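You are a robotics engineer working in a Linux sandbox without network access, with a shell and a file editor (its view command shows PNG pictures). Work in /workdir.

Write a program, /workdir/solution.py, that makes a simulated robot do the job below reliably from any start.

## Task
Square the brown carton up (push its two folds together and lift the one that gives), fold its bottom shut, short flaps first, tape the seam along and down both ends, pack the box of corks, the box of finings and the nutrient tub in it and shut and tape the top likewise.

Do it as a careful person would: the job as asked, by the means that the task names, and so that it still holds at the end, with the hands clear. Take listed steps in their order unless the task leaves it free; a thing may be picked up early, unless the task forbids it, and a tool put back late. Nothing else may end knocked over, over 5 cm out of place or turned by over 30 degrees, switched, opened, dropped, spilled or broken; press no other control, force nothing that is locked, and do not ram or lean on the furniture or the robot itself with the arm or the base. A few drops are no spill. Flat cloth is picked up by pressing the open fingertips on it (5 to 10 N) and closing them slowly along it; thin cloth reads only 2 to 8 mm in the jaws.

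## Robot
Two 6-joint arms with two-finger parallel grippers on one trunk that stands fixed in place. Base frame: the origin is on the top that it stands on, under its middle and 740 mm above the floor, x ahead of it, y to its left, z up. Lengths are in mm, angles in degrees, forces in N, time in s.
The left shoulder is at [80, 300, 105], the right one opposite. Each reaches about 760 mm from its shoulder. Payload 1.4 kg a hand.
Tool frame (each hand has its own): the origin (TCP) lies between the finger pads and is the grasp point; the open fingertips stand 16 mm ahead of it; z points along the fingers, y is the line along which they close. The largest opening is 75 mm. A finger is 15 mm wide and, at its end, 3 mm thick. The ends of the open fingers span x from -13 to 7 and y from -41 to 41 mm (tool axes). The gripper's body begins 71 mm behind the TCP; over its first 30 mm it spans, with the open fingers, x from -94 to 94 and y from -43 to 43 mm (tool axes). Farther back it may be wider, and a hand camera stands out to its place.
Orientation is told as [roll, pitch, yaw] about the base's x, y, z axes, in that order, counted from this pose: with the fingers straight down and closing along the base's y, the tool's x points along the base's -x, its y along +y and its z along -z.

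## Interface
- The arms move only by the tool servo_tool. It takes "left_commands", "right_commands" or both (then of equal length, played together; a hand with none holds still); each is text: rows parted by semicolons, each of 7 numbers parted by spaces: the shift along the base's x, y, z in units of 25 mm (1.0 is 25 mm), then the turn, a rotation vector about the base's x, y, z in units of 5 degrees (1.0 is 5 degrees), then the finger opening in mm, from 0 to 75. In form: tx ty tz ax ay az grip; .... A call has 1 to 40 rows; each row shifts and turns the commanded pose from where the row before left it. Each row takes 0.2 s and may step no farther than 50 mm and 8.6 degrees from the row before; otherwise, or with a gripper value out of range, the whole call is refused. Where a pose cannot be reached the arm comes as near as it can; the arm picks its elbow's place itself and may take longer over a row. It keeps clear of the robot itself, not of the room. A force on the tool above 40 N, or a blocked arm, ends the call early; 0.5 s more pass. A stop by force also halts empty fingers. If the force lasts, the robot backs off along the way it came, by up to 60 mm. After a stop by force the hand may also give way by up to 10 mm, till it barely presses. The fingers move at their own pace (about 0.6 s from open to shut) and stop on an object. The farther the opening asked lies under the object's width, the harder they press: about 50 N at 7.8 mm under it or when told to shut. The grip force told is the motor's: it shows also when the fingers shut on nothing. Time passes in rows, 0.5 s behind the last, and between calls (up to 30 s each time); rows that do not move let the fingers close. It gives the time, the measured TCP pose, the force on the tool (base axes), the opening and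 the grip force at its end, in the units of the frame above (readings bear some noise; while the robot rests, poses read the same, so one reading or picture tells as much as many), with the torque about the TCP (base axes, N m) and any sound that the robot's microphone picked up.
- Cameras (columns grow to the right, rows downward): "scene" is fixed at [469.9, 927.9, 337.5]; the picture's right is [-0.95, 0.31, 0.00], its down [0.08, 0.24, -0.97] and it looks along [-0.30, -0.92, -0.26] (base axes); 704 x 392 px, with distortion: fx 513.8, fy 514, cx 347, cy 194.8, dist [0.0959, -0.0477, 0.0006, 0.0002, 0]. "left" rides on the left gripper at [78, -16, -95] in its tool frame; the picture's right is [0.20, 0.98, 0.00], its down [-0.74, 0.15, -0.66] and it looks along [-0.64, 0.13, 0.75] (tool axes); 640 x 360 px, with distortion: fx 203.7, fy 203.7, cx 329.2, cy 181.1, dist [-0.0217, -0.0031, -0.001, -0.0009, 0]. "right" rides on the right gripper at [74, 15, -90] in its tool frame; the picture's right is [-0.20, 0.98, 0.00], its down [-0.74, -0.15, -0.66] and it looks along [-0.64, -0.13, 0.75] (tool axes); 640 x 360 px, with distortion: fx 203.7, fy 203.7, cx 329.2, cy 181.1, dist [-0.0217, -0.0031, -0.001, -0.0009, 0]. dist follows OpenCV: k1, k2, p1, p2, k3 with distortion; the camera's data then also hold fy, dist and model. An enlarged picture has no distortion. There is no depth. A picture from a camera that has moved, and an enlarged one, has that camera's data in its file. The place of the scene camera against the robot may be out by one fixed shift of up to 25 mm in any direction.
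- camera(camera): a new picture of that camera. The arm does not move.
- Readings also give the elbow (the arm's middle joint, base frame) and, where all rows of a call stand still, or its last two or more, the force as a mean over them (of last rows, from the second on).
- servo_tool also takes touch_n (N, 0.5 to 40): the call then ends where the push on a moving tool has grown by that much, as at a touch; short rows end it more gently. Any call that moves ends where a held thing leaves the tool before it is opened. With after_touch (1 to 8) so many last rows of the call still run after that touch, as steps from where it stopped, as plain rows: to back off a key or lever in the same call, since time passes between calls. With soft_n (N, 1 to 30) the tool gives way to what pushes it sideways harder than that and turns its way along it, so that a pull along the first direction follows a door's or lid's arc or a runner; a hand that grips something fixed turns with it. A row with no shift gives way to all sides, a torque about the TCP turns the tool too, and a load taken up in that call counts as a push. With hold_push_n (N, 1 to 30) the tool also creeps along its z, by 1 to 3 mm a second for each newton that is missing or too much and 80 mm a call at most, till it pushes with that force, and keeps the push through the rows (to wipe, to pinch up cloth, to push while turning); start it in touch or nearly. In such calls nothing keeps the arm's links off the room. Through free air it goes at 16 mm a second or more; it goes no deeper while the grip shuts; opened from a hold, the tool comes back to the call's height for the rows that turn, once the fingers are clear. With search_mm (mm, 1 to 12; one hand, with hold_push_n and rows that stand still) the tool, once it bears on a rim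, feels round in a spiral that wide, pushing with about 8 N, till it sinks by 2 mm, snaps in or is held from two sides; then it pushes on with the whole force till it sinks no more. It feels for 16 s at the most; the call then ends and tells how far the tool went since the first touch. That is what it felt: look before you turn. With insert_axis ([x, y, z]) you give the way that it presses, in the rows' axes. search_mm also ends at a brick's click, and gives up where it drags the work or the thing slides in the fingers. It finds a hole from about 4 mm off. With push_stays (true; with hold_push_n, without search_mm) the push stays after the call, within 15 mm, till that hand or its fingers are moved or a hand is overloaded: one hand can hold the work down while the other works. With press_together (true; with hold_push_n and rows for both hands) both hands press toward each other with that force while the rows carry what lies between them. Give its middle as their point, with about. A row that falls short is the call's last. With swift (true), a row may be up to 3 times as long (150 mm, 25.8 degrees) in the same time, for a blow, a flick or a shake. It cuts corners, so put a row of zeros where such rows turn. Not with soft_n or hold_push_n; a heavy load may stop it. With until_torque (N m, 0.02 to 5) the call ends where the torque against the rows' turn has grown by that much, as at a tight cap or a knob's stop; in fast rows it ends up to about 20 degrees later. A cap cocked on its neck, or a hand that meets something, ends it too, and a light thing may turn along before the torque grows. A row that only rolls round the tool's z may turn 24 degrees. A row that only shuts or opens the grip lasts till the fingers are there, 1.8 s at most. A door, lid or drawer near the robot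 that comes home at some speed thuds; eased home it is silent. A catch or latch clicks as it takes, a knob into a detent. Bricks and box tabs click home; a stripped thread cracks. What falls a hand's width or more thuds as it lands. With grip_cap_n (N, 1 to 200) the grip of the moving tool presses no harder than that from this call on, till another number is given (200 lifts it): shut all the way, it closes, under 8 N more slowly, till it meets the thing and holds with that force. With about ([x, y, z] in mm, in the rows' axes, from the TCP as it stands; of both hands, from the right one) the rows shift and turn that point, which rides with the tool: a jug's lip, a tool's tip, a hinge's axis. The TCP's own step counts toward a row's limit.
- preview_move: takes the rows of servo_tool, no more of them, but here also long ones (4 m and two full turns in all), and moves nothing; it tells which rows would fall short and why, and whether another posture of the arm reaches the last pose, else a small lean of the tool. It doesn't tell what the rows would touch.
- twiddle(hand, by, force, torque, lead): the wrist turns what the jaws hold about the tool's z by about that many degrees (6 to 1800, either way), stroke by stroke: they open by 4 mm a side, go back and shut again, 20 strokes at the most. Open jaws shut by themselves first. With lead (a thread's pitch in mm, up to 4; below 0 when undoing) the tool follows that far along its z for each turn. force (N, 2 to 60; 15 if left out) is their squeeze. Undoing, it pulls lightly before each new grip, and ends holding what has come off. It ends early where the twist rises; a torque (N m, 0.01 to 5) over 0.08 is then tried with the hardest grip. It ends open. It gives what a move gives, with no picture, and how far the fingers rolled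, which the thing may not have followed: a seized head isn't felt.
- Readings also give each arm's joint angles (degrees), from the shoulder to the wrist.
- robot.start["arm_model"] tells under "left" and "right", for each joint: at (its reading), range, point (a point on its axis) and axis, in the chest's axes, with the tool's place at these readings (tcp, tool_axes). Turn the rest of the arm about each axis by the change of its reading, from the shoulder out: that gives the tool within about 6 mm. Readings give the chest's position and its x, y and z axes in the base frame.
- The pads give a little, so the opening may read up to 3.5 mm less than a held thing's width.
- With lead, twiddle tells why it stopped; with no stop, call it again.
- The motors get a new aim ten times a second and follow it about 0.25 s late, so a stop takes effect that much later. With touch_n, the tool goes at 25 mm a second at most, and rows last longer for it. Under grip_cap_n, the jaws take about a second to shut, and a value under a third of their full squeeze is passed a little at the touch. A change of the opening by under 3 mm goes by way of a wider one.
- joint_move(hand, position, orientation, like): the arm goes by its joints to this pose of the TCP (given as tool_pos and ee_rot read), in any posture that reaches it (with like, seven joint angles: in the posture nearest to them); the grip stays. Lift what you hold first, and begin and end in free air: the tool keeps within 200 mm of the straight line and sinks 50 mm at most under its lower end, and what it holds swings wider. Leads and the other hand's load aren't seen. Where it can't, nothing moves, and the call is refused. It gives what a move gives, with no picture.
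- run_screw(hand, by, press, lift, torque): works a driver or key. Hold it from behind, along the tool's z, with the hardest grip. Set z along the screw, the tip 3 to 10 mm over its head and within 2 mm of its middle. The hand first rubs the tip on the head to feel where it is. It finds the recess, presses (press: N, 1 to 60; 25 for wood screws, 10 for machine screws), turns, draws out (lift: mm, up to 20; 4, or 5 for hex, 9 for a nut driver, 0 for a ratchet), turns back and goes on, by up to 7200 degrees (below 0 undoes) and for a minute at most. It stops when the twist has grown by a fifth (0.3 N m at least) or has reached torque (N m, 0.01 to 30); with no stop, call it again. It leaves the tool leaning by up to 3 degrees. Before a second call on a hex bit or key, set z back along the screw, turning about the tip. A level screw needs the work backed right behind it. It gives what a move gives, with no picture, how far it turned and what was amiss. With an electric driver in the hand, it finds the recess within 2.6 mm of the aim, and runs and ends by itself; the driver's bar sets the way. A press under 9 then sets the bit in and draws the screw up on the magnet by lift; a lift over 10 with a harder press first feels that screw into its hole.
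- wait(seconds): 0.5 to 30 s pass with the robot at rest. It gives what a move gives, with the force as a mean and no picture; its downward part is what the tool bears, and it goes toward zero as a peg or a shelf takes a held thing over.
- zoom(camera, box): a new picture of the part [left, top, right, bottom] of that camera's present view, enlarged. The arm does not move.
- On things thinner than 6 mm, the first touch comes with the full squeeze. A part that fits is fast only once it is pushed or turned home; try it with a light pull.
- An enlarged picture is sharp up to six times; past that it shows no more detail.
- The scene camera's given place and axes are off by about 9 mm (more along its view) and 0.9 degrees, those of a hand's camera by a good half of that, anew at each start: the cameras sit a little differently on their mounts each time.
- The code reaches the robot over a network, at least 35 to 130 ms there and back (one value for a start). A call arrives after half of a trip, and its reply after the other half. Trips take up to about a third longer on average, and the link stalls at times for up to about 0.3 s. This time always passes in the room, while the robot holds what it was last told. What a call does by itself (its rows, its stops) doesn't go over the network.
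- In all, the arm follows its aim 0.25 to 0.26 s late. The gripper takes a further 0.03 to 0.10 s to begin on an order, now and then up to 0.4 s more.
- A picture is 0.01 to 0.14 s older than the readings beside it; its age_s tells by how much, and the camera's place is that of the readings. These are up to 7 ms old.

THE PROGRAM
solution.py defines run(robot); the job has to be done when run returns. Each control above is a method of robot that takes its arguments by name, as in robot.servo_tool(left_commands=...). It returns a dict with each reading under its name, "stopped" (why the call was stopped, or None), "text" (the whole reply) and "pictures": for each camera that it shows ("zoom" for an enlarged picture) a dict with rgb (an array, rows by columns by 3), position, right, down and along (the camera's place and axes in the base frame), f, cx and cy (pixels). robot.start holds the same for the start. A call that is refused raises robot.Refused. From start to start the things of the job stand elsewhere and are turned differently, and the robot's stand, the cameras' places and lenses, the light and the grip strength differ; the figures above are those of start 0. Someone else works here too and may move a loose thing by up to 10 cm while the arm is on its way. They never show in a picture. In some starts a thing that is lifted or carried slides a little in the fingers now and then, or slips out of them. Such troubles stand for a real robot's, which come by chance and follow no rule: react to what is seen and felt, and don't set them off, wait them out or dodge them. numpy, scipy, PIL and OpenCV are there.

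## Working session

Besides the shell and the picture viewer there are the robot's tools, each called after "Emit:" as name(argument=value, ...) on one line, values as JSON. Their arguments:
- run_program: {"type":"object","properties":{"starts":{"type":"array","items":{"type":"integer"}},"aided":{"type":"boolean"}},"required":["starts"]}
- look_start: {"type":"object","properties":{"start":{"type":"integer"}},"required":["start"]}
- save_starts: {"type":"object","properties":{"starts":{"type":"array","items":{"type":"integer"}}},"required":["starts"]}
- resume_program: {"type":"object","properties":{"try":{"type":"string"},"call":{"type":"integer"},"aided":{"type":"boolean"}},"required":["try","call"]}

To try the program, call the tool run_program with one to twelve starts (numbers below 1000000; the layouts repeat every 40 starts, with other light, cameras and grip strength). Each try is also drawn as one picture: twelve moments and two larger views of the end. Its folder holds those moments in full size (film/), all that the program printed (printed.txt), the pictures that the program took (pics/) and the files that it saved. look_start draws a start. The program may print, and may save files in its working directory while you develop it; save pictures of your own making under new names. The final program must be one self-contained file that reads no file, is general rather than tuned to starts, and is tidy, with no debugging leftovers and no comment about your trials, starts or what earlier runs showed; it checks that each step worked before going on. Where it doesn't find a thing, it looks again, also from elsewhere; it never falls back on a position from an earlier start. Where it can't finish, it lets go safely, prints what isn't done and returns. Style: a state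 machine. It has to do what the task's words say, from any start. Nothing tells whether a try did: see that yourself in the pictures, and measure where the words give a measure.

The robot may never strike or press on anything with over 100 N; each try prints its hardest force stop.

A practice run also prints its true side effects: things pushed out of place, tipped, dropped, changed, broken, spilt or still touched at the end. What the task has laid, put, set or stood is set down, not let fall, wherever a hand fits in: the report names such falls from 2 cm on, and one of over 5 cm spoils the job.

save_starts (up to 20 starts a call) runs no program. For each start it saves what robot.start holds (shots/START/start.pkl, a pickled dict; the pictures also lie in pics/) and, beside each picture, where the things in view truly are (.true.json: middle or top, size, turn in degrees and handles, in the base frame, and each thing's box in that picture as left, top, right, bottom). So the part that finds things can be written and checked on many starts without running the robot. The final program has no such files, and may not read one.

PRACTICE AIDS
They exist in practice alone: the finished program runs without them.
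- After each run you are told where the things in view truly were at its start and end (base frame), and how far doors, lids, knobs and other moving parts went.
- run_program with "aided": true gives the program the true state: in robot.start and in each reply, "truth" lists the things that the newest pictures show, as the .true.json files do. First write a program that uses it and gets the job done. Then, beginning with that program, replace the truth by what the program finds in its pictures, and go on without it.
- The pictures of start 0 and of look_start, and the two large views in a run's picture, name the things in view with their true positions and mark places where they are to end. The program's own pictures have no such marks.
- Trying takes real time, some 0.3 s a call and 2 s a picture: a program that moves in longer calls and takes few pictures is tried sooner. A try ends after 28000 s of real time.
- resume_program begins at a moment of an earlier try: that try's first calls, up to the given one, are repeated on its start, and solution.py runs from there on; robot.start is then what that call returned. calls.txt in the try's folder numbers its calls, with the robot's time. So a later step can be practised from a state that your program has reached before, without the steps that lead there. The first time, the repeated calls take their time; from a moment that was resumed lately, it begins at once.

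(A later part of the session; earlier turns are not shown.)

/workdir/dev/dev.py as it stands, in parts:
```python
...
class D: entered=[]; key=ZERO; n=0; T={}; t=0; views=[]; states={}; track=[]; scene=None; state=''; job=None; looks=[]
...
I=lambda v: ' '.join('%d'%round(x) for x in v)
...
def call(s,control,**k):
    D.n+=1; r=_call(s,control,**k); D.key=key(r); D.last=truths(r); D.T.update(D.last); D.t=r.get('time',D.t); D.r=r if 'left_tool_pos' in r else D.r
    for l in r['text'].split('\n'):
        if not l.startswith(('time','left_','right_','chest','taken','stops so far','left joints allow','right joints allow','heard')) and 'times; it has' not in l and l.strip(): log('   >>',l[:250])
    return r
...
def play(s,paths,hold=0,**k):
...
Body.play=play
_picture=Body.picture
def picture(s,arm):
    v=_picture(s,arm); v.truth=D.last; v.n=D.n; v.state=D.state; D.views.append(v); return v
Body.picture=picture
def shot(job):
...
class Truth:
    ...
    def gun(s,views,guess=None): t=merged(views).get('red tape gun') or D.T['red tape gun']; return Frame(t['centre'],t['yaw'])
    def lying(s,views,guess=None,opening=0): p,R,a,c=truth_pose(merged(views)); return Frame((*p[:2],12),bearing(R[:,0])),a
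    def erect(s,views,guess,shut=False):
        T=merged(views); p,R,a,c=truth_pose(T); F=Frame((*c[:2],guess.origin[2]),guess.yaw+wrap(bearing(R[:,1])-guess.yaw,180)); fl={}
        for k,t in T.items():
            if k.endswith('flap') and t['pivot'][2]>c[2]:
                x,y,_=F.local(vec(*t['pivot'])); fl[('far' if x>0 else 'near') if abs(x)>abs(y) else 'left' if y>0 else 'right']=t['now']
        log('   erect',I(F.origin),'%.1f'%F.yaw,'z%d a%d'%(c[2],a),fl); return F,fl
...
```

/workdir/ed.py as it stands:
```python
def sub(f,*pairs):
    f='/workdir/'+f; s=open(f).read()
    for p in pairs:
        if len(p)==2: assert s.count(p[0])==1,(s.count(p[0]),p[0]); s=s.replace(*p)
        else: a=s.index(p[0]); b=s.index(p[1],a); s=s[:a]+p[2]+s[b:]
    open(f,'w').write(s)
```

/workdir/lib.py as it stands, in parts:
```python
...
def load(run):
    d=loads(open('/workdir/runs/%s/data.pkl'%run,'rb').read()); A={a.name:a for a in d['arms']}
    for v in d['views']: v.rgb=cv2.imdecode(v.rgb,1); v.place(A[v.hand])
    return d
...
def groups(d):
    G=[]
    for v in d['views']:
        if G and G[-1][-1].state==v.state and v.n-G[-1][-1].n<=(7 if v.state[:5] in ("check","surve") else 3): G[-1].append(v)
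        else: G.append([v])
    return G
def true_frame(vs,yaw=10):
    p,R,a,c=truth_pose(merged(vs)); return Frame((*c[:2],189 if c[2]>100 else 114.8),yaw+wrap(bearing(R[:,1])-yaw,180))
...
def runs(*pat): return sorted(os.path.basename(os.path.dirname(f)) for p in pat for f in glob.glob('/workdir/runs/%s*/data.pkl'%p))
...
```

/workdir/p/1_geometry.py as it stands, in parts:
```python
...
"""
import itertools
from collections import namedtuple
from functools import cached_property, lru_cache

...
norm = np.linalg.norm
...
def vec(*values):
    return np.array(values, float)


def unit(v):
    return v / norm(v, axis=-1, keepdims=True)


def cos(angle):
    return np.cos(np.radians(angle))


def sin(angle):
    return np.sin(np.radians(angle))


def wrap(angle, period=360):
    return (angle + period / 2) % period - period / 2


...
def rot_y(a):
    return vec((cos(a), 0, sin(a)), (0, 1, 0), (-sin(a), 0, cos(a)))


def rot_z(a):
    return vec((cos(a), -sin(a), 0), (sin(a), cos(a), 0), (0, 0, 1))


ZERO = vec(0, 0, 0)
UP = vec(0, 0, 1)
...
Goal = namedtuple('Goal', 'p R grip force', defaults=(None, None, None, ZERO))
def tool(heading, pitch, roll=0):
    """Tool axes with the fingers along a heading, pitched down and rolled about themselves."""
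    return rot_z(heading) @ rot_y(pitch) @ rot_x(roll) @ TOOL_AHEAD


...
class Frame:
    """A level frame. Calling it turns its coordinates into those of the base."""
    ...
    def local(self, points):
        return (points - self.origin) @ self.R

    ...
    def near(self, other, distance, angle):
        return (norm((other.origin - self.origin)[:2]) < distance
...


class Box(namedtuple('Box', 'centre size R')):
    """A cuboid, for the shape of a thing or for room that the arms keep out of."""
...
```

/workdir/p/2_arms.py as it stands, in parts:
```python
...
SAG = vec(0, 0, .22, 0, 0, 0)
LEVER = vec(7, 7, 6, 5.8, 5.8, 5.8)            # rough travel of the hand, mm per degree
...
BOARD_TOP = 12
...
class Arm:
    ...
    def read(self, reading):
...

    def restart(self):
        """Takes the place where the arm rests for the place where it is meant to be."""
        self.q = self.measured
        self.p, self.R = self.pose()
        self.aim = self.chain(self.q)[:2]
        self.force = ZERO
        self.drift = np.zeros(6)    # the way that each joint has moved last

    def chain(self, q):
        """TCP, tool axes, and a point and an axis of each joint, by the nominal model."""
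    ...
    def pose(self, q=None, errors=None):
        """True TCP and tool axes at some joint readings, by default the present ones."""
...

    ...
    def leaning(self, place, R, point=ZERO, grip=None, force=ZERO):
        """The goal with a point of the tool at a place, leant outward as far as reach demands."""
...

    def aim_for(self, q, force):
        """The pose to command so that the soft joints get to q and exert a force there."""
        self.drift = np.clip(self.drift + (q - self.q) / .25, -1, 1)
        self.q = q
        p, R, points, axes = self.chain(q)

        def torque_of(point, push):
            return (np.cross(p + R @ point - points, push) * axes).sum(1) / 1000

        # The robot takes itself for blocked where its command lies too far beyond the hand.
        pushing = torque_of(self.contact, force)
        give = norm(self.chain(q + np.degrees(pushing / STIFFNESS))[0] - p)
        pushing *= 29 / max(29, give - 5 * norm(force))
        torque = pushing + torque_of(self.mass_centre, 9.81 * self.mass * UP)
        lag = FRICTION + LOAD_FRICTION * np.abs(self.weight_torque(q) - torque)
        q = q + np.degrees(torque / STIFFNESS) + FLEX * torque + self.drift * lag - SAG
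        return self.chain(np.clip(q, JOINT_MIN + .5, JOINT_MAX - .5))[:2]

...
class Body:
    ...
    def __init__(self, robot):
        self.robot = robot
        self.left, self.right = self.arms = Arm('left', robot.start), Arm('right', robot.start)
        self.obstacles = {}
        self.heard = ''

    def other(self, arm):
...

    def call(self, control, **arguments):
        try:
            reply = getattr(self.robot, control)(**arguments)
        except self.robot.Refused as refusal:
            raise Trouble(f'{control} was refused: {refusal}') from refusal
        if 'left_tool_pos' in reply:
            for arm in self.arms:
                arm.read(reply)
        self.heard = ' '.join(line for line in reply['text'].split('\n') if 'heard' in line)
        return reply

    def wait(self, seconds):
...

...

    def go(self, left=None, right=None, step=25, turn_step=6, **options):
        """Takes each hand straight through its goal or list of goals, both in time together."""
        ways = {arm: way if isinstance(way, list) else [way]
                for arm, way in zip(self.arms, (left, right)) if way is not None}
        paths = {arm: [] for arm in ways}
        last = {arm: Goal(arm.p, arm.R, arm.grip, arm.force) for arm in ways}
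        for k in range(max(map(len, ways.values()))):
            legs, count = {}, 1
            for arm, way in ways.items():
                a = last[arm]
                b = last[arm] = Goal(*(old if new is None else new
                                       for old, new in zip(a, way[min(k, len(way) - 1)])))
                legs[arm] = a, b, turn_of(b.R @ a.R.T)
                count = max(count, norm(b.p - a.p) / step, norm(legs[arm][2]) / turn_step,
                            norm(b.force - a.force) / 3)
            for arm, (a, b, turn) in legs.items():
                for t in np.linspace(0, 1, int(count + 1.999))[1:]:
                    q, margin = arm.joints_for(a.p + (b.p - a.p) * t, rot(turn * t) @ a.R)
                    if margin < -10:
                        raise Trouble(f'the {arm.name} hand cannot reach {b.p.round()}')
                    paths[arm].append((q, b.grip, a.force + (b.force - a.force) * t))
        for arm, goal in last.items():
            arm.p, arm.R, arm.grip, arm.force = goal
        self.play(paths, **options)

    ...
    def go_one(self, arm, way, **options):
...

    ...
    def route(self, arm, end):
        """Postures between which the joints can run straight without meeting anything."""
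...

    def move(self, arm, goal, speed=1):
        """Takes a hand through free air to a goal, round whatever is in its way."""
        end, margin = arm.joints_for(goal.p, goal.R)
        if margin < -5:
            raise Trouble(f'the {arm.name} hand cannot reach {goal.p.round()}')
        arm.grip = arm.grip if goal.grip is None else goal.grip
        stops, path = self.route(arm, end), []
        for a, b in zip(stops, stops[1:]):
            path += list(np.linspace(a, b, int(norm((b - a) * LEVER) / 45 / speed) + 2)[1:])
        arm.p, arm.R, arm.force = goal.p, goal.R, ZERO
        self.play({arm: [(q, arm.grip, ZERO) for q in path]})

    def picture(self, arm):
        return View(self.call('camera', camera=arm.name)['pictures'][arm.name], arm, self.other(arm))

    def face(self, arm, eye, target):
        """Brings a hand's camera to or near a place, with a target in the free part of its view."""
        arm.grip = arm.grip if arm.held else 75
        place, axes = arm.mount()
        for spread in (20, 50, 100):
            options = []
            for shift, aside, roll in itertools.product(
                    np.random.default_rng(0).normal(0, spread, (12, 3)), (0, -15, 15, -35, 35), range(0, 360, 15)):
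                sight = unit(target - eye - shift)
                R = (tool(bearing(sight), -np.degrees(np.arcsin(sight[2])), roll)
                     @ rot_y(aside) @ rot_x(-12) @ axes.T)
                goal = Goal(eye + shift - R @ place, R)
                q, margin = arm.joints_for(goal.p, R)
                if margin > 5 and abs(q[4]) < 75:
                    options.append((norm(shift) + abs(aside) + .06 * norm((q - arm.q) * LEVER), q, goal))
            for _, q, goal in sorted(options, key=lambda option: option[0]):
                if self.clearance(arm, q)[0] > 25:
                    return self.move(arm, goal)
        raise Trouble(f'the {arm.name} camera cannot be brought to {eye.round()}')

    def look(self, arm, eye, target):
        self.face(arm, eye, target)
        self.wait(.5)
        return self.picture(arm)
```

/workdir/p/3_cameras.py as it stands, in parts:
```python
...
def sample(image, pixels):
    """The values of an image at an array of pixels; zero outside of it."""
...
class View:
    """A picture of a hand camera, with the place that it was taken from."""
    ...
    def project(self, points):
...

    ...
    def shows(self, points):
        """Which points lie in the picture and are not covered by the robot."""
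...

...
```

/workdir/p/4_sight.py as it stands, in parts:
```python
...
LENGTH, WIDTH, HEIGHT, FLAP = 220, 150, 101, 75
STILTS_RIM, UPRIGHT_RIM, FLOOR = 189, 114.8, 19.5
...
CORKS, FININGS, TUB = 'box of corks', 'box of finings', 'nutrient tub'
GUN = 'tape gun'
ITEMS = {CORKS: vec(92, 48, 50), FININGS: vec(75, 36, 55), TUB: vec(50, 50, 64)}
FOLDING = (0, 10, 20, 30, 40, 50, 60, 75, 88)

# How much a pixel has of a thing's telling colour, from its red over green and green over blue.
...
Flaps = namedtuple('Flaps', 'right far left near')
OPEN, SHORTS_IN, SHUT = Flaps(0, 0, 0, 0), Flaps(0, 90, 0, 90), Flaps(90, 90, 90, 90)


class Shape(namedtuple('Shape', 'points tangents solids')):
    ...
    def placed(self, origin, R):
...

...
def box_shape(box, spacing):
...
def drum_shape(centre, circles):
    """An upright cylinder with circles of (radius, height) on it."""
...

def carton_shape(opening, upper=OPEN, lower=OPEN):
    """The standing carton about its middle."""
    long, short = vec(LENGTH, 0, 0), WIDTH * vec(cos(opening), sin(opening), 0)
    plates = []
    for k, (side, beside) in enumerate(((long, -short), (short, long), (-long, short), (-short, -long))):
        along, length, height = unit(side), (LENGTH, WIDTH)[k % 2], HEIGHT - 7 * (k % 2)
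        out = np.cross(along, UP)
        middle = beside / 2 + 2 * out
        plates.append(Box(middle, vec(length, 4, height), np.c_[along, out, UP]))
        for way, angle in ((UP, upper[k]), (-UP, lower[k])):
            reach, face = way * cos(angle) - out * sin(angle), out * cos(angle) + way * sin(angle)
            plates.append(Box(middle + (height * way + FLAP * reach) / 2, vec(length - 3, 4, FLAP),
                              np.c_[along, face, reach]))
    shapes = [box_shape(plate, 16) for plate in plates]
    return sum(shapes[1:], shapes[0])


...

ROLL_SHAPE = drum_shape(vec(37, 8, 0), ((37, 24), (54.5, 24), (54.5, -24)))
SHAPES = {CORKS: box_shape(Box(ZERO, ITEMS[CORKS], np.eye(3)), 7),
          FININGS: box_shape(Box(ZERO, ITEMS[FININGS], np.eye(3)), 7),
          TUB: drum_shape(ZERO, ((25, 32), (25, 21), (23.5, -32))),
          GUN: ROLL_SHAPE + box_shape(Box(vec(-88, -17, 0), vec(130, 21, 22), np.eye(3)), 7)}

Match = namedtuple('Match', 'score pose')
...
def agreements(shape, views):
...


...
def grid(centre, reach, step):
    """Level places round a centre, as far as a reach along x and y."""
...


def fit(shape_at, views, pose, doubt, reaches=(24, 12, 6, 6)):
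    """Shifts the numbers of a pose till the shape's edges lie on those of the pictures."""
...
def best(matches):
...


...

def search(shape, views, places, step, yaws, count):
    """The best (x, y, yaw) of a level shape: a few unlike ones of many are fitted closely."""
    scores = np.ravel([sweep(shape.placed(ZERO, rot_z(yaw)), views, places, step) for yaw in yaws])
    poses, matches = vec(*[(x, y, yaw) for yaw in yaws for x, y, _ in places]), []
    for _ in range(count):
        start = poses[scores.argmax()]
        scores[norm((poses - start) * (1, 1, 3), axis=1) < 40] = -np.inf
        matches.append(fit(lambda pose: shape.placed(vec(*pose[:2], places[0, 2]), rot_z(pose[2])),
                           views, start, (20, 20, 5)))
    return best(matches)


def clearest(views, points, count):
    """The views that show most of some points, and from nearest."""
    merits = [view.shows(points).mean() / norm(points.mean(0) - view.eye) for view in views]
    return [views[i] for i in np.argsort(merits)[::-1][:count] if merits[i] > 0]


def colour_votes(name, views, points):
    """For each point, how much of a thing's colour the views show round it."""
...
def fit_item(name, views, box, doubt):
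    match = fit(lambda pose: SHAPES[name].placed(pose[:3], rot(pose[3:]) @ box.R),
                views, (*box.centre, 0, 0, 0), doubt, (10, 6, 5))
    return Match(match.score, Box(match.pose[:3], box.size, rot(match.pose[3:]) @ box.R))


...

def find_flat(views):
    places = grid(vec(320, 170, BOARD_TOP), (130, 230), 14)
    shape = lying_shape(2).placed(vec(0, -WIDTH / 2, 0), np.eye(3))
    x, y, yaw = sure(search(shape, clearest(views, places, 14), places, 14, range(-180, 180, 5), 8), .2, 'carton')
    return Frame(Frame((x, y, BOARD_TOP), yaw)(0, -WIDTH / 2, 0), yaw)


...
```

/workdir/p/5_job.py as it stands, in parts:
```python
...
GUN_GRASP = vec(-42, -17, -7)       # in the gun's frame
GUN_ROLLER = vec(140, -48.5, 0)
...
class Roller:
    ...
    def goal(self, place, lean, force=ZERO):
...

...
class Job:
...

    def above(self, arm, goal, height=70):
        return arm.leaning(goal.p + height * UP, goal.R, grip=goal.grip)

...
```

```bash
cd /workdir && grep -E " (square_up|stand_up|fold_bottom_shorts|turn_lengthwise|fold_bottom_longs|straddle|turn_over|pack|fold_top|fold_top_longs|lay_gun|fetch_gun):" runs/057_start307/log.txt | sed -E 's/ r\([^)]*\)//g; s/ f\([^)]*\)//g; s/(bb|fb|lb|rb)=(89|90) //g' | cut -c1-170
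```

```text
  130 fetch_gun:924 L(372 365 131) e(1 -1 -1) w75.0 | lw=2 C(304 -32 14) y-16  
  133 fetch_gun:932 L(372 362 20) e(1 -5 -2) w56.1 | lw=2 C(304 -32 14) y-16  
  134 fetch_gun:933 L(373 363 19) e(2 -4 -3) w21.9 | lw=2 C(304 -32 14) y-16  
  135 fetch_gun:941 L(191 380 138) e(6 -5 -6) w21.9 | lw=2 C(304 -32 14) y-16  
  137 lay_gun:947 L(191 446 119) e(6 3 -5) w21.9 | lw=2 C(304 -32 14) y-16  
  138 lay_gun:948 L(185 445 43) e(-1 2 -1) w21.9 | lw=2 C(304 -32 14) y-16  
  139 lay_gun:950 L(371 427 19) e(0 2 -3) w21.9 | lw=2 C(304 -32 14) y-16  
  140 lay_gun:951 L(370 427 19) e(0 2 -3) w55.8 | lw=2 C(304 -32 14) y-16  
  141 lay_gun:952 L(375 428 125) e(4 3 3) w55.8 | lw=2 C(304 -32 14) y-16  
  191 square_up:1014 R(384 -151 64) e(-3 0 0) w0.0 | lw=2 C(335 -28 14) y23  
  193 square_up:1015 L(222 228 64) e(-3 -3 0) w60.0 | lw=2 C(335 -28 14) y23  
  196 square_up:1017 L(223 228 19) e(-2 -3 1) w60.0 R(384 -145 16) e(-1 0 3) w0.0 | lw=2 C(335 -28 14) y23   HIT!l gun 1
  197 square_up:1020 L(233 212 21) e(5 -10 5) w60.0 F(1 -3 0) R(382 -137 16) e(0 0 3) w0.0 F(-1 2 -3) | lw=2 C(336 -33 14) y22   HIT!l gun -1
  198 square_up:1020 L(233 211 21) e(5 -12 4) w60.0 F(4 -9 0) R(381 -135 17) e(0 2 3) w0.0 F(-4 8 -3) | lw=2 C(336 -33 14) y22   HIT!l gun -1
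  199 square_up:1020 L(234 210 24) e(6 -13 6) w60.0 F(7 -16 0) R(380 -134 17) e(-1 3 4) w0.0 F(-6 14 -3) | lw=2 C(336 -32 14) y22   HIT!l gun -1
  200 square_up:1020 L(234 208 31) e(6 -14 9) w60.0 F(9 -21 0) R(380 -133 18) e(-2 4 4) w0.0 F(-8 19 -3) | lw=5 C(336 -32 14) y22   HIT!l gun -1
  201 square_up:1020 L(234 207 37) e(6 -15 9) w60.0 F(10 -23 0) R(379 -132 18) e(-2 5 5) w0.0 F(-9 21 -3) | lw=7 C(336 -32 14) y22   HIT!l gun 0
  202 square_up:1020 L(236 205 52) e(7 -15 12) w60.0 F(9 -22 0) R(379 -132 18) e(-2 5 5) w0.0 F(-8 20 -3) | lw=13 C(336 -32 14) y22  
  203 square_up:1020 L(237 202 67) e(6 -15 12) w60.0 F(7 -17 0) R(380 -133 17) e(-1 4 4) w0.0 F(-6 15 -3) | lw=19 C(336 -32 14) y22  
  204 square_up:1020 L(240 195 86) e(5 -13 9) w60.0 F(4 -10 0) R(381 -135 17) e(0 3 3) w0.0 F(-4 9 -3) | lw=28 C(336 -32 14) y22  
  205 square_up:1020 L(250 176 117) e(5 -8 6) w60.0 F(2 -6 0) R(382 -135 16) e(0 2 3) w0.0 F(-2 5 -3) | lw=42 C(336 -32 14) y22  
  206 square_up:1021 L(326 -12 129) e(0 -4 15) w60.0 F(1 -3 0) R(382 -136 16) e(1 1 2) w0.0 F(-1 2 -3) | lw=135 C(332 -24 19) y23  
  208 square_up:1023 L(266 134 144) e(0 -1 0) w60.0 R(395 -167 52) e(3 -3 -2) w0.0 | lw=89 C(333 -25 14) y23  
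  220 stand_up:1036 R(306 -300 212) e(-1 0 1) w74.7 | lw=89 C(332 -25 14) y23  
  221 stand_up:1037 L(454 63 163) e(-3 -1 -5) w43.8 | lw=89 C(332 -25 14) y23  
  224 stand_up:1039 L(423 36 166) e(0 -1 -2) w43.8 | lw=89 C(331 -26 14) y23  
  225 stand_up:1040 L(422 36 166) e(0 -1 -2) w2.7 | lw=89 C(331 -26 14) y23  
  226 stand_up:1048 L(243 -8 253) e(-3 0 -2) w2.7 | lw=88 C(316 -9 142) y-74  
  227 stand_up:1050 L(244 -7 247) e(-1 1 1) w2.7 | lw=88 C(322 -8 140) y-74  
  228 stand_up:1051 L(245 -7 248) e(0 1 1) w44.4 | lw=88 C(322 -7 139) y-74  
  229 stand_up:1052 L(238 18 298) e(0 -1 5) w44.4 | lw=88 C(322 -7 139) y-74  
  242 fold_bottom_shorts:1074 L(282 131 252) e(-1 1 -1) w0.0 | lw=88 C(322 -7 139) y-74  
  243 fold_bottom_shorts:1074 R(358 -145 253) e(-1 0 0) w10.5 | lw=88 C(322 -7 139) y-74  
  246 fold_bottom_shorts:1076 L(307 72 154) e(13 -19 12) w0.0 R(350 -86 148) e(2 19 7) w0.0 | ft=1 lb=148 lw=88 rb=143 C(325 -6 139) y-74  
  248 fold_bottom_shorts:1080 L(280 140 260) e(0 0 -1) w0.0 R(363 -155 262) e(3 -1 1) w0.0 | lw=88 C(324 -8 139) y-75  
  260 turn_lengthwise:1086 R(306 -301 210) e(0 -1 0) w75.0 | lw=88 C(323 -8 139) y-75  
  261 turn_lengthwise:1087 L(386 48 291) e(-2 0 -4) w50.4 | lw=88 C(324 -8 139) y-75  
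  264 turn_lengthwise:1089 L(396 20 236) e(0 0 -7) w50.4 | lw=88 C(323 -8 139) y-75  
  265 turn_lengthwise:1090 L(397 21 236) e(1 0 -7) w2.7 | lw=88 C(322 -9 139) y-75  
  266 turn_lengthwise:1092 L(300 124 240) e(-3 -2 -5) w2.7 | lw=87 C(319 52 139) y9  
  267 turn_lengthwise:1094 L(302 126 243) e(-2 0 -2) w39.6 | lw=87 C(319 54 139) y9  
  268 turn_lengthwise:1095 L(282 118 287) e(-2 -5 -4) w39.6 | lw=87 C(319 54 139) y9  
  280 fold_bottom_longs:1130 L(326 166 252) e(-2 0 -2) w0.0 | lw=87 C(319 54 139) y9  
  281 fold_bottom_longs:1130 R(368 -53 252) e(0 -3 -3) w60.0 | lw=87 C(319 54 139) y9  
  284 fold_bottom_longs:1132 L(341 74 195) e(-3 -1 -3) w0.0 F(0 0 -9) R(355 42 193) e(3 -1 -6) w60.0 F(0 0 -9) | bt=1 lw=87 C(319 52 138) y9  
  286 fold_bottom_longs:1134 L(319 102 192) e(-5 0 -6) w0.0 F(0 0 -9) | bt=1 lw=87 C(319 52 138) y9  
  287 straddle:1114 R(380 57 193) e(-1 -5 -6) w75.0 F(0 0 -13) | ft=2 lw=87 C(319 56 138) y9  
  288 straddle:1117 L(307 187 241) e(0 1 0) w0.0 | ft=2 lw=87 C(319 56 138) y9  
  296 fetch_gun:924 L(372 427 130) e(1 1 -2) w75.0 | ft=2 lw=87 C(319 56 138) y9  
  299 fetch_gun:932 L(366 431 19) e(-3 3 -3) w56.1 | ft=2 lw=87 C(319 56 138) y9  
  300 fetch_gun:933 L(366 430 18) e(-3 2 -4) w21.9 | ft=2 lw=87 C(319 56 138) y9  
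  301 fetch_gun:941 L(190 453 140) e(2 7 -4) w21.9 | ft=2 lw=87 C(319 56 138) y9  
  352 lay_gun:947 L(187 451 121) e(-1 4 -2) w21.9 | lw=88 C(326 56 139) y11  
  353 lay_gun:948 L(185 452 43) e(-3 5 0) w21.9 | lw=88 C(326 56 139) y11  
  354 lay_gun:950 L(367 432 20) e(-2 4 -2) w21.9 | lw=88 C(326 56 139) y11  
  355 lay_gun:951 L(367 432 21) e(-2 4 -1) w55.8 | lw=88 C(326 56 139) y11  
  356 lay_gun:952 L(370 434 121) e(1 6 -1) w55.8 | lw=88 C(326 56 139) y11  
  369 turn_over:1231 L(301 163 135) e(-3 -1 0) w0.0 | lw=88 C(326 56 139) y11  
  370 turn_over:1231 R(347 -52 131) e(-1 -1 -3) w50.7 | lw=88 C(326 56 139) y11  
  373 turn_over:1233 L(306 137 134) e(-4 -2 -2) w0.0 F(1 -7 0) R(342 -26 137) e(0 1 3) w50.7 F(-1 7 0) | lw=88 C(328 58 141) y12  
  374 turn_over:1234 L(341 123 201) e(-5 -1 -5) w0.0 F(-1 -7 0) R(324 -41 200) e(0 0 -5) w50.7 F(1 7 0) | lw=88 C(336 40 207) y-8  
  375 turn_over:1235 L(340 121 201) e(-6 -3 -6) w0.0 F(-1 -7 0) R(320 -42 208) e(-4 -1 3) w50.7 F(1 7 0) | lw=88 C(322 40 201) y-5  
  376 turn_over:1236 L(297 129 65) e(-8 -1 -7) w0.0 F(1 -7 0) R(334 -43 77) e(-3 3 6) w50.4 F(-1 7 0) | lw=88 C(307 46 65) y14  
  377 turn_over:1237 L(300 158 91) e(0 -1 -1) w0.0 R(341 -77 91) e(0 -1 -1) w50.7 | lw=88 C(308 45 64) y14  
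  389 pack:1252 L(304 327 210) e(-3 -3 0) w75.0 | lw=88 C(308 45 64) y14  
  396 pack:1262 R(265 30 266) e(-5 -1 -3) w49.2 | lw=88 C(308 45 64) y14  
  397 pack:1263 R(239 13 76) e(2 -1 -2) w49.2 | lw=88 C(308 45 64) y14  
  398 pack:1264 R(239 13 76) e(2 -1 -2) w62.4 | lw=88 C(308 45 64) y14  
  399 pack:1266 R(269 30 272) e(-1 0 3) w62.4 | lw=88 C(308 45 64) y14  
  401 pack:1252 L(306 331 213) e(-1 1 3) w75.0 | lw=88 C(308 45 64) y14  
  408 pack:1262 R(286 37 263) e(-2 1 -1) w46.8 | lw=88 C(308 45 64) y14  
  409 pack:1263 R(301 77 62) e(-1 1 -1) w46.8 | lw=88 C(308 45 64) y14  
  410 pack:1264 R(301 77 62) e(-1 1 -1) w66.9 | lw=88 C(308 45 64) y14  
  411 pack:1266 R(287 37 269) e(-1 1 5) w66.9 | lw=88 C(308 45 64) y14  
  413 pack:1252 L(307 331 215) e(0 1 5) w75.0 | lw=88 C(308 45 64) y14  
  420 pack:1262 R(278 35 261) e(-2 2 -4) w35.7 | lw=88 C(308 45 64) y14  
  421 pack:1263 R(313 34 58) e(0 0 -2) w35.7 | lw=88 C(308 45 64) y14  
  422 pack:1264 R(313 34 58) e(0 0 -2) w48.9 | lw=88 C(308 45 64) y14  
  423 pack:1266 R(281 38 270) e(1 4 5) w48.9 | lw=88 C(308 45 64) y14  
  436 fold_top:1288 R(178 -15 158) e(0 -3 -1) w0.0 | lw=88 C(308 45 64) y14  
  437 fold_top:1289 L(429 85 215) e(-3 -3 -3) w0.0 | lw=88 C(308 45 64) y14  
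  440 fold_top:1291 L(438 89 169) e(-4 -1 -4) w0.0 | lw=88 C(308 45 64) y14  
  441 fold_top:1294 L(421 84 171) e(0 0 -1) w0.0 F(-1 0 0) R(200 -8 160) e(3 0 2) w0.0 F(1 0 0) | lw=88 rt=6 C(306 45 66) y14  
  442 fold_top:1294 L(409 83 169) e(-2 1 -5) w0.0 F(-3 -1 -1) R(206 -6 160) e(2 -1 1) w0.0 F(3 1 -1) | lt=6 lw=88 rt=13 C(305 46 66) y15  
  443 fold_top:1294 L(397 82 163) e(-4 2 -10) w0.0 F(-4 -1 -1) R(213 -4 160) e(1 0 1) w0.0 F(4 1 -2) | lt=13 lw=88 rt=23 C(305 47 64) y15  
  444 fold_top:1294 L(393 81 162) e(5 5 -7) w0.0 F(-3 -1 -2) R(221 -2 156) e(-1 -1 1) w0.0 F(4 1 -3) | lt=23 lw=88 rt=26 C(305 47 64) y16  
  445 fold_top:1294 L(380 75 158) e(4 2 -2) w0.0 F(-2 -1 -3) R(230 1 151) e(-1 -1 2) w0.0 F(3 1 -4) | lt=35 lw=88 rt=41 C(305 47 64) y16  
  446 fold_top:1294 L(368 74 146) e(1 4 -3) w0.0 F(-2 0 -4) R(238 3 143) e(-1 0 1) w0.0 F(2 1 -4) | lt=53 lw=88 rt=59 C(305 47 64) y16  
  447 fold_top:1294 L(361 72 132) e(1 3 -5) w0.0 F(-1 0 -4) R(243 5 133) e(-1 0 1) w0.0 F(1 0 -5) | lt=68 lw=88 rt=75 C(305 47 64) y16  
  448 fold_top:1294 L(359 72 120) e(2 3 -3) w0.0 F(0 0 -4) R(243 5 120) e(-4 -1 -1) w0.0 F(0 0 -5) | lt=87 lw=88 rt=87 C(305 47 64) y16  
  449 fold_top:1294 L(360 72 105) e(2 4 -3) w0.0 F(1 0 -4) R(242 5 108) e(-3 0 -2) w0.0 F(-2 0 -5) | lt=106 lw=88 rt=102 C(305 47 64) y16  
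  450 fold_top:1296 R(218 -18 110) e(-4 -4 -10) w0.0 F(0 0 -15) | lt=115 lw=88 rt=102 C(305 47 64) y16  
  451 fold_top:1297 L(380 80 73) e(2 7 0) w0.0 F(3 1 -2) | lt=115 lw=88 rt=147 C(305 47 64) y16  
  453 fold_top:1299 L(359 68 219) e(1 0 1) w0.0 | lt=116 lw=88 rt=88 C(305 47 64) y16   NEAR!4
  456 fold_top_longs:1305 L(253 146 177) e(-3 1 -3) w0.0 | lt=116 lw=88 rt=88 C(306 47 64) y15  
  457 fold_top_longs:1306 L(271 70 119) e(-4 2 -5) w0.0 F(0 0 -10) | ft=90 lt=116 lw=88 rt=90 C(306 47 64) y15  
  459 fold_top_longs:1309 R(162 -48 166) e(1 1 0) w0.0 | ft=90 lt=90 lw=88 rt=90 C(306 47 64) y15  
  460 fold_top_longs:1311 R(311 -70 179) e(1 -2 -2) w59.7 | ft=90 lt=90 lw=88 rt=90 C(306 47 64) y15  
  461 fold_top_longs:1313 L(270 66 118) e(-4 -2 -6) w0.0 F(0 0 -8) R(287 19 120) e(1 -3 -4) w59.7 F(0 0 -9) | bt=90 ft=90 lt=90 lw=88 rt=90 C(306 50 64) y16  
  463 straddle:1114 R(368 57 119) e(-2 -2 -5) w74.7 F(0 0 -13) | bt=88 ft=90 lt=90 lw=88 rt=90 C(306 50 64) y16  
  464 straddle:1117 L(250 168 168) e(1 1 2) w0.0 | bt=89 ft=90 lt=90 rt=90 rw=88 C(306 50 64) y16  
  472 fetch_gun:924 L(367 428 129) e(-2 0 -3) w75.0 | bt=89 ft=90 lt=90 rt=90 rw=88 C(306 50 64) y16  
  475 fetch_gun:932 L(365 435 19) e(-5 2 -3) w56.1 | bt=89 ft=90 lt=90 rt=90 rw=88 C(306 50 64) y16  
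  476 fetch_gun:933 L(365 434 19) e(-4 2 -3) w21.9 | bt=89 ft=90 lt=90 rt=90 rw=88 C(306 50 64) y16  
  477 fetch_gun:941 L(191 461 138) e(2 6 -5) w21.9 | bt=89 ft=90 lt=90 rt=90 rw=88 C(306 50 64) y16  
  526 lay_gun:947 L(190 388 119) e(-1 3 -3) w21.9 | bt=90 ft=90 lt=90 lw=88 rt=90 C(306 50 64) y17  
  527 lay_gun:948 L(186 392 43) e(-4 6 1) w21.9 | bt=90 ft=90 lt=90 lw=88 rt=90 C(306 50 64) y17  
  528 lay_gun:950 L(367 372 20) e(-4 5 -2) w21.9 | bt=90 ft=90 lt=90 lw=88 rt=90 C(306 50 64) y17  
  529 lay_gun:951 L(367 371 21) e(-4 4 -1) w55.8 | bt=90 ft=90 lt=90 lw=88 rt=90 C(306 50 64) y17  
  530 lay_gun:952 L(371 372 122) e(0 6 0) w55.8 | bt=90 ft=90 lt=90 lw=88 rt=90 C(306 50 64) y17  
```

```bash
cd /workdir && cp -r p /tmp/p_before_rewrite && cat > t.py <<'E'
from ed import sub
sub('p/1_geometry.py',("import itertools\n","import contextlib\nimport itertools\n"),("from functools import cached_property, lru_cache","from functools import cached_property, lru_cache, partial"))
sub('p/2_arms.py',
("        self.drift = np.zeros(6)    # the way that each joint has moved last\n","        self.drift = np.zeros(6)    # the way that each joint has moved last\n        self.trim = np.zeros(6)\n"),
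("self.drift * lag - SAG\n","self.drift * lag - SAG + self.trim\n"),
("    def above","    def above") if 0 else ("    def aim_for(self, q, force):",'''    def above(self, goal, height):
        return self.leaning(goal.p + height * UP, goal.R, grip=goal.grip)

    def aim_for(self, q, force):'''),
("        self.heard = ' '.join(line for line in reply['text'].split('\\n') if 'heard' in line)\n",
 "        for line in reply['text'].splitlines():\n            if line.startswith('heard'):\n                self.last_sound = line.split()[-1]\n"),
("        self.heard = ''\n","        self.last_sound = ''\n"),
("                for arm in self.arms:\n                    arm.restart()\n","                self.take_stock(paths)\n"),
("    def go(self, left=None",'''    def take_stock(self, stopped):
        """A stop resets the commands of both hands; one that had no part in it presses on."""
        for arm in self.arms:
            task = Goal(arm.p, arm.R, arm.grip, arm.force)
            arm.restart()
            angles = Rotation.from_matrix(arm.aim[1] @ rot_y(180)).as_euler('xyz', degrees=True)
            self.call('joint_move', hand=arm.name, position=arm.aim[0].tolist(), orientation=angles.tolist())
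            if arm not in stopped and task.force.any():
                self.go_one(arm, task)

    def settle(self, arm):
        """Nudges the joints against their friction till the hand is where it is meant to be."""
        for _ in range(4):
            if norm(arm.pose()[0] - arm.p) < 2.5:
                break
            miss = np.clip(arm.q - arm.measured, -1, 1)
            arm.trim = arm.trim + miss * (miss * arm.drift > .8 * abs(miss))
            arm.drift = np.clip(arm.drift + miss / .1, -1, 1)
            self.play({arm: [(arm.q, arm.grip, arm.force)]})

    def go(self, left=None'''),
("    def move(self, arm, goal, speed=1):","    def move(self, arm, goal):"),
("        stops, path = self.route(arm, end), []\n","    def picture",'''        stops, path = self.route(arm, end), []
        for a, b in zip(stops, stops[1:]):
            path += list(np.linspace(a, b, int(norm((b - a) * LEVER) / 45) + 2)[:-1])
        path += [end + (path[-1] - end) * share for share in (.45, .15, .04, 0)]
        arm.p, arm.R, arm.force, arm.trim = goal.p, goal.R, ZERO, np.zeros(6)
        self.play({arm: [(q, arm.grip, ZERO) for q in path[1:]]})

'''),
("    def picture(self, arm):","    def face",'''    def pictures(self, *arms):
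        self.wait(.5)
        return [View(self.call('camera', camera=arm.name)['pictures'][arm.name], arm, self.other(arm))
                for arm in arms]

'''),
("\n    def look(self, arm, eye, target):\n        self.face(arm, eye, target)\n        self.wait(.5)\n        return self.picture(arm)\n",""),
)
s=open('p/4_sight.py').read()
s=s[:s.index("def find_flat")]+'''def fit_held_gun(arm, views):
    """Origin and axes of the held tape gun in the tool frame."""
    def placing(slip):
        R = rot_y(slip[2]) @ tool(180, 90).T
        return vec(slip[0], 0, slip[1]) - R @ GUN_GRASP, R

    match = best(fit(lambda slip: SHAPES[GUN].placed(*placing(slip)).placed(*arm.pose(views[0].q)),
                     views, (slid, 0, 0), (10, 3, 4), (16, 8, 4, 2, 2)) for slid in (-15, 0, 15, 30))
    return placing(sure(match, .12, GUN))


def find_flat(views):
    places = grid(vec(320, 170, BOARD_TOP), (130, 230), 14)
    shape = Carton(Frame((0, -WIDTH / 2, 0), 0), FLAT, OPEN).shape()
    match = search(shape, clearest(views, places, 14), places, 14, range(-180, 180, 5), 8)
    x, y, yaw = sure(match, .25, CARTON)
    return Carton(Frame(Frame((x, y, BOARD_TOP), yaw)(0, -WIDTH / 2, 0), yaw), FLAT, OPEN)


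def search_carton(views, guess, reach, turn, count):
    shape = guess.at(0, 0, 0).shape()
    places, yaws = grid(guess.frame.origin * (1, 1, 0), reach, 14), np.arange(-turn, turn + 1, 5)
    match = search(shape, views, places, 14, guess.frame.yaw + yaws, count)
    return Match(match.score, guess.at(*match.pose))


def find_carton(views, frames):
    """The carton near one of some frames, with the angles that its walls and upper flaps have."""
    matches = []
    for frame in frames:
        if frame.origin[2] == BOARD_TOP:
            matches += [search_carton(views, Carton(frame, opening, OPEN), 126, 40, 2)
                        for opening in (FLAT, 20, 40, 55, 70, 87)]
        else:
            matches += [search_carton(views, Carton(frame, 90, flaps), 126, 60, 3)
                        for flaps in (OPEN, SHORTS_IN, AJAR, SHUT)]
    rough = best(matches).pose
    for flap in () if rough.lies else 2 * ('left', 'right', 'far', 'near'):
        rough = max((rough._replace(flaps=rough.flaps._replace(**{flap: angle})) for angle in range(90, -1, -5)),
                    key=lambda carton: (agreements(carton.shape(), views) - .15).sum() + .05 * sum(carton.flaps))

    def carton_at(pose):
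        return Carton(rough.at(*pose[:3]).frame, pose[3], Flaps(*pose[4:]))

    start = *rough.frame.origin[:2], rough.frame.yaw, rough.opening, *rough.flaps
    doubt = (10, 10, 5, rough.opening / 5, .1, .1, .1, .1) if rough.lies else (10, 10, 5, 3, 5, 5, 5, 5)
    return carton_at(sure(fit(lambda pose: carton_at(pose).shape(), views, start, doubt, (14, 8, 6, 6)), .24, CARTON))


def carton_stays(views, carton):
    """Whether close pictures, which show only a part of the carton, fit the place that it had."""
    here, elsewhere = search_carton(views, carton, 0, 0, 1), search_carton(views, carton, 112, 15, 4)
    found = elsewhere if elsewhere.score > here.score + .08 else here
    return found.score > .12 and found.pose.frame.near(carton.frame, 12, 5)


def contents(views, frame):
    """The things whose colours show in pictures from right above the open carton."""
    points = frame.origin + grid(vec(0, 0, -50), (90, 60), 10) @ frame.R.T
    return [name for name in ITEMS if colour_votes(name, views, points).max() > .25]


def bare_spots(views, frame):
    """How many spots of the seam and of both ends are no deeper in colour than the card beside them."""
    spots = [(vec(x, 0, 3), UP) for x in range(-100, 101, 20)] + [
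        (vec(end * (LENGTH / 2 + 4), 0, -depth), vec(end, 0, 0)) for end in (-1, 1) for depth in (10, 28, 46)]
    strips, bare = ((-52, -45, -38), (-12, 7, 12), (38, 45, 52)), 0
    for spot, out in spots:
        points = vec(*[[frame(*spot + shift * out[::-1] + (0, y, 0)) for y in strip for shift in (-4, 0, 4)]
                       for strip in strips])
        depths = [np.median(sample(view.tones, view.project(points)) @ (0, 1, 1), 1) @ (-.5, 1, -.5)
                  for view in views if unit(frame.local(view.eye) - spot) @ out > .15 and view.shows(points).all()]
        bare += not depths or np.mean(depths) < .2
    return bare


'''
open('p/4_sight.py','w').write(s)
sub('p/4_sight.py',
("GUN = 'tape gun'\n","CARTON, GUN = 'carton', 'tape gun'\nGUN_GRASP, GUN_ROLLER = vec(-42, -17, -9), vec(142.5, -48.5, 0)     # in the gun's frame\n"),
("FOLDING = (0, 10, 20, 30, 40, 50, 60, 75, 88)\n",""),
("OPEN, SHORTS_IN, SHUT = Flaps(0, 0, 0, 0), Flaps(0, 90, 0, 90), Flaps(90, 90, 90, 90)\n","OPEN, SHORTS_IN = Flaps(0, 0, 0, 0), Flaps(0, 90, 0, 90)\nAJAR, SHUT = Flaps(54, 90, 54, 90), Flaps(90, 90, 90, 90)\nFLAT = 2\n"),
("def carton_shape(","ROLL_SHAPE =",'''class Carton(namedtuple('Carton', 'frame opening flaps')):
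    """The carton's place, the angle between its walls, and the angles of its upper flaps.

    While it stands, its frame lies in the middle of its rim, with x along the seam. While it
    lies, the frame is that of the wall underneath, with x toward the bottom flaps.
    """

    @property
    def lies(self):
        return self.frame.origin[2] <= BOARD_TOP

    @property
    def upright(self):
        return self.frame.origin[2] == UPRIGHT_RIM

    def at(self, x, y, yaw):
        return self._replace(frame=Frame((x, y, self.frame.origin[2]), yaw))

    def room(self):
        if self.lies:
            shift, height = WIDTH * cos(self.opening), WIDTH * sin(self.opening) + 10
            return Box(self.frame(0, shift / 2, height / 2), vec(252, 228 + abs(shift), height), self.frame.R)
        top = self.frame.origin[2] + min(FLAP, 8 + FLAP * cos(min(self.flaps.left, self.flaps.right)))
        return Box(vec(*self.frame.origin[:2], top / 2), vec(228, 158, top), self.frame.R)

    def shape(self):
        long, short = vec(LENGTH, 0, 0), WIDTH * vec(cos(self.opening), sin(self.opening), 0)
        plates = []
        for k, (side, beside) in enumerate(((long, -short), (short, long), (-long, short), (-short, -long))):
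            along, length, height = unit(side), (LENGTH, WIDTH)[k % 2], HEIGHT - 7 * (k % 2)
            out = vec(along[1], -along[0], 0)
            middle = beside / 2 + 2 * out
            plates.append(Box(middle, vec(length, 4, height), np.c_[along, out, UP]))
            for way, angle in ((UP, self.flaps[k]), (-UP, 90 * self.upright)):
                reach, face = way * cos(angle) - out * sin(angle), out * cos(angle) + way * sin(angle)
                plates.append(Box(middle + (height * way + FLAP * reach) / 2, vec(length - 3, 4, FLAP),
                                  np.c_[along, face, reach]))
        shape = sum((box_shape(plate, 16) for plate in plates[1:]), box_shape(plates[0], 16))
        on_side = np.roll(np.eye(3), 1, 0)
        placing = (on_side @ short / 2 + 4 * UP, on_side) if self.lies else (-HEIGHT / 2 * UP, np.eye(3))
        return shape.placed(*placing).placed(self.frame.origin, self.frame.R)


'''),
("ROLL_SHAPE = drum_shape(vec(37, 8, 0), ((37, 24), (54.5, 24), (54.5, -24)))\n",""),
("          GUN: ROLL_SHAPE + box_shape(","          GUN: drum_shape(vec(37, 8, 0), ((37, 24), (54.5, 24), (54.5, -24)))\n          + box_shape("),
("doubt, (10, 6, 5))\n    return Match(match.score, Box(","doubt, (12, 8, 6, 5))\n    return Match(match.score, Box("),
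("""        start = poses[scores.argmax()]
""","def clearest",'''        start = poses[scores.argmax()]
        scores[norm((poses - start) * (1, 1, 3), axis=1) < 40] = -np.inf
        matches.append(fit_level(shape, views, Frame((*start[:2], places[0, 2]), start[2]), 1.6 * step))
    return best(matches)


'''),
("def search(shape",'''def fit_level(shape, views, frame, reach):
    """Fits the (x, y, yaw) of a shape that only slides and turns."""
    return fit(lambda pose: shape.placed(vec(*pose[:2], frame.origin[2]), rot_z(pose[2])), views,
               (*frame.origin[:2], frame.yaw), (.8 * reach, .8 * reach, 5), (reach, .55 * reach, 6, 5))


def search(shape'''),
("    here, elsewhere = search_carton(views, carton, 0, 0, 1), search_carton(views, carton, 112, 15, 4)\n","def contents",'''    x, y, _ = carton.frame.origin
    here = fit_level(carton.at(0, 0, 0).shape(), views, Frame((x, y, 0), carton.frame.yaw), 10)
    found = best([Match(here.score + .08, carton.at(*here.pose)), search_carton(views, carton, 112, 15, 4)])
    return here.score > .12 and found.pose.frame.near(carton.frame, 12, 5)


'''),
)
E
python3 t.py && cat > ev2.py <<'E'
exec(open('/workdir/lib.py').read()); cv2.setNumThreads(1)
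W=sys.argv[1].split(',')
def sure(m,l,n): D.m=m; return m.pose
def one(r):
    o=[r[9:].ljust(4)]; rng=np.random.default_rng(1); d=load(r); C=None
    jit=lambda F: Frame(F.origin+vec(*rng.uniform(-70,70,2),0),F.yaw+rng.uniform(-20,20))
    for g in groups(d):
        s=g[0].state; t=time.time()
        if s.startswith('check') or s=='take_gun' and len(g)==3:
            g=g[:2] if s=='take_gun' else g
            if s=='check_lying': F,a=Truth().lying(g); up=OPEN
            else: F=true_frame(g); F,fl=Truth().erect(g,F); up=Flaps(*[fl.get(k,np.nan) for k in Flaps._fields]); a=88
            C=find_carton(g,[jit(F)]); G=C.frame
            if 'c' in W: o.append('%s(%s|%.1f|%s|%d) %.2f %ds'%(s[6],I((G.origin-F.origin)[:2]),wrap(G.yaw-F.yaw),I(np.nan_to_num(vec(*C.flaps)-up)),C.opening-a,D.m.score,time.time()-t))
            if s=='check_tape': o.append('bare%d'%bare_spots(g,G))
        elif 's' in W and C and (len(g)==2 or s=='pack' and g[0].eye[1]>-150):
            o.append('%s %s%d'%(s[:9],'' if carton_stays(g,C) else 'ALARM',sum(carton_stays(g,C.at(*(C.frame.origin+rot_z(90*i+25)@vec(rng.uniform(35,100),0,0))[:2],C.frame.yaw)) for i in range(4))))
            if s=='pack': o.append(I([100*colour_votes(n,g,C.frame.origin + grid(vec(0, 0, -50), (90, 60), 10) @ C.frame.R.T).max() for n in ITEMS]))
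        elif 'g' in W and s in('take_gun','tape_near_end'):
            p,R=fit_held_gun(d['arms'][0],g); o.append('gun(%s) %.2f'%(I(p+R@GUN_ROLLER),D.m.score))
    return ' '.join(o)
from multiprocessing import Pool
for x in Pool(2).imap(one,runs(*sys.argv[2:])): print(x,flush=True)
E
sed -i 's/^_picture=Body.picture$/_pictures=Body.pictures/; s/^def picture(s,arm):$/def pictures(s,*arms):/; s/^Body.picture=picture$/Body.pictures=pictures/' dev/dev.py; export OMP_NUM_THREADS=1; python3 ev2.py c,s,g 057
```

```text
125  l(2 -1|-0.6|0 0 0 0|0) 0.41 3s drag 0 l(1 -1|-0.9|0 0 0 0|0) 0.40 3s square_up 1 l(2 -2|-0.9|0 0 0 0|0) 0.37 2s stand_up 0 b(4 -1|-1.0|1 3 -1 0|0) 0.42 3s fold_bott 0 b(4 -1|-0.9|2 1 0 0|0) 0.45 3s turn_leng 0 b(3 -2|0.1|2 1 1 -1|0) 0.48 3s fold_bott 0 u(2 -1|0.3|2 -79 0 0|1) 0.44 3s gun(177 31 -8) 0.38 gun(178 31 -9) 0.38 t(3 -2|0.1|7 0 -10 0|0) 0.43 4s bare0 turn_over 0 u(2 0|0.4|0 1 0 2|3) 0.41 3s pack 0 0 25 58 pack 0 63 28 63 pack 0 63 42 62 u(3 -1|0.1|1 2 -1 2|3) 0.41 3s fold_top ALARM0 u(3 -1|0.1|2 0 -1 0|3) 0.52 2s gun(175 31 -9) 0.42 gun(177 31 -5) 0.42 t(3 0|0.1|-12 -3 -14 0|3) 0.48 3s bare0
172 
214  l(2 0|0.2|0 0 0 0|0) 0.41 3s drag 0 l(2 -2|0.2|0 0 0 0|0) 0.40 3s drag 0 l(4 0|-0.0|0 0 0 0|0) 0.39 3s
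256  l(2 -2|0.1|0 0 0 0|0) 0.39 3s drag 0 l(3 0|-0.2|0 0 0 0|0) 0.36 3s square_up 0 l(3 -2|-0.3|0 0 0 0|0) 0.39 3s stand_up 0 b(3 -1|-0.1|2 1 0 2|0) 0.36 4s fold_bott 0 b(4 0|-0.2|2 1 1 -1|0) 0.38 3s turn_leng 0 b(2 -1|0.2|1 2 1 -1|-1) 0.44 3s fold_bott 0 u(2 -1|0.8|2 -83 -1 0|1) 0.44 3s gun(177 31 -13) 0.41 gun(177 31 -13) 0.47 t(3 -1|0.4|6 0 -8 0|0) 0.41 3s bare0 turn_over 0 u(3 0|0.0|2 2 0 0|2) 0.43 3s pack 0 0 32 44 pack 0 63 33 0 pack 0 63 54 59 u(3 -1|0.6|1 2 0 1|2) 0.41 3s fold_top 0 u(0 -1|0.6|2 -86 -1 -84|1) 0.48 2s gun(177 31 -12) 0.39 gun(185 31 -3) 0.43
307  l(1 -2|-0.7|0 0 0 0|0) 0.41 2s drag 0 l(1 -1|-0.8|0 0 0 0|0) 0.40 3s drag 0 l(4 -1|-0.2|0 0 0 0|0) 0.40 3s square_up 1 l(2 -2|-0.2|0 0 0 0|0) 0.43 3s stand_up 1 b(3 -2|-0.1|2 3 0 1|0) 0.42 3s fold_bott 0 b(4 0|-1.1|3 1 -1 0|1) 0.47 3s turn_leng 0 b(3 -1|-0.0|2 2 1 -1|-1) 0.42 3s fold_bott 0 u(2 -1|0.1|2 -79 0 0|1) 0.42 3s gun(176 31 -15) 0.36 gun(176 31 -15) 0.38 t(2 0|0.2|5 0 -10 0|0) 0.42 3s bare0 turn_over 0 u(2 0|0.1|1 1 1 2|3) 0.46 3s pack 0 0 15 58 pack 0 63 27 21 pack 0 63 31 57 u(3 0|0.2|1 2 0 1|2) 0.41 3s fold_top ALARM0 u(4 0|0.2|2 0 0 -85|1) 0.50 2s gun(175 31 -14) 0.40 gun(175 31 -14) 0.34 t(3 0|0.2|0 0 -15 0|2) 0.50 3s bare0
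356  l(2 -1|-0.4|0 0 0 0|0) 0.39 3s drag 0 l(4 -1|-0.2|0 0 0 0|0) 0.37 3s square_up 1 l(2 0|-0.1|0 0 0 0|0) 0.39 3s stand_up 0 b(3 0|-0.2|3 1 0 2|1) 0.41 4s fold_bott 0 b(4 0|-0.9|3 -90 0 -22|0) 0.40 4s turn_leng 0 b(3 -1|-0.3|1 2 1 -1|0) 0.42 3s fold_bott 0 u(2 0|0.5|2 0 -1 0|1) 0.44 2s gun(181 31 -14) 0.42 gun(180 31 -12) 0.41 t(3 -1|0.3|-6 0 -6 0|0) 0.41 3s bare0 turn_over 0 u(3 0|0.3|1 2 0 1|3) 0.42 3s pack 0 0 14 47 pack 1 63 13 63 pack 0 63 45 53 u(2 0|0.4|1 1 1 1|4) 0.39 3s fold_top 0 u(2 0|0.1|2 0 -2 -86|1) 0.51 2s gun(176 31 -6) 0.38 gun(179 31 -12) 0.39 t(3 -1|0.3|-1 0 -14 0|3) 0.50 3s bare0
42  
84   l(1 0|-0.5|0 0 0 0|0) 0.40 2s drag 0 l(1 -2|-0.5|0 0 0 0|0) 0.39 2s square_up 0 l(2 0|-0.2|0 0 0 0|0) 0.38 2s stand_up 0 b(2 -1|0.1|2 4 -1 0|0) 0.40 3s fold_bott 0 b(4 -1|-0.4|2 2 0 1|0) 0.40 3s turn_leng 0 b(3 -1|0.6|2 2 1 0|-1) 0.41 3s fold_bott 0 u(1 -1|0.9|2 0 0 0|1) 0.39 2s gun(176 31 -5) 0.36 gun(178 31 -11) 0.36 t(3 -1|0.5|-1 0 -9 0|0) 0.41 3s bare0 turn_over 0 u(2 -1|0.5|2 2 0 1|2) 0.38 3s pack 0 0 19 63 pack 0 63 24 41 pack 0 63 38 63 u(1 0|0.4|1 1 1 3|4) 0.36 3s fold_top 0 u(1 -1|0.4|2 0 -1 0|3) 0.53 2s gun(178 31 -7) 0.35 gun(180 31 -12) 0.30 t(3 -1|0.4|-16 -5 -14 -4|3) 0.49 3s bare0
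```

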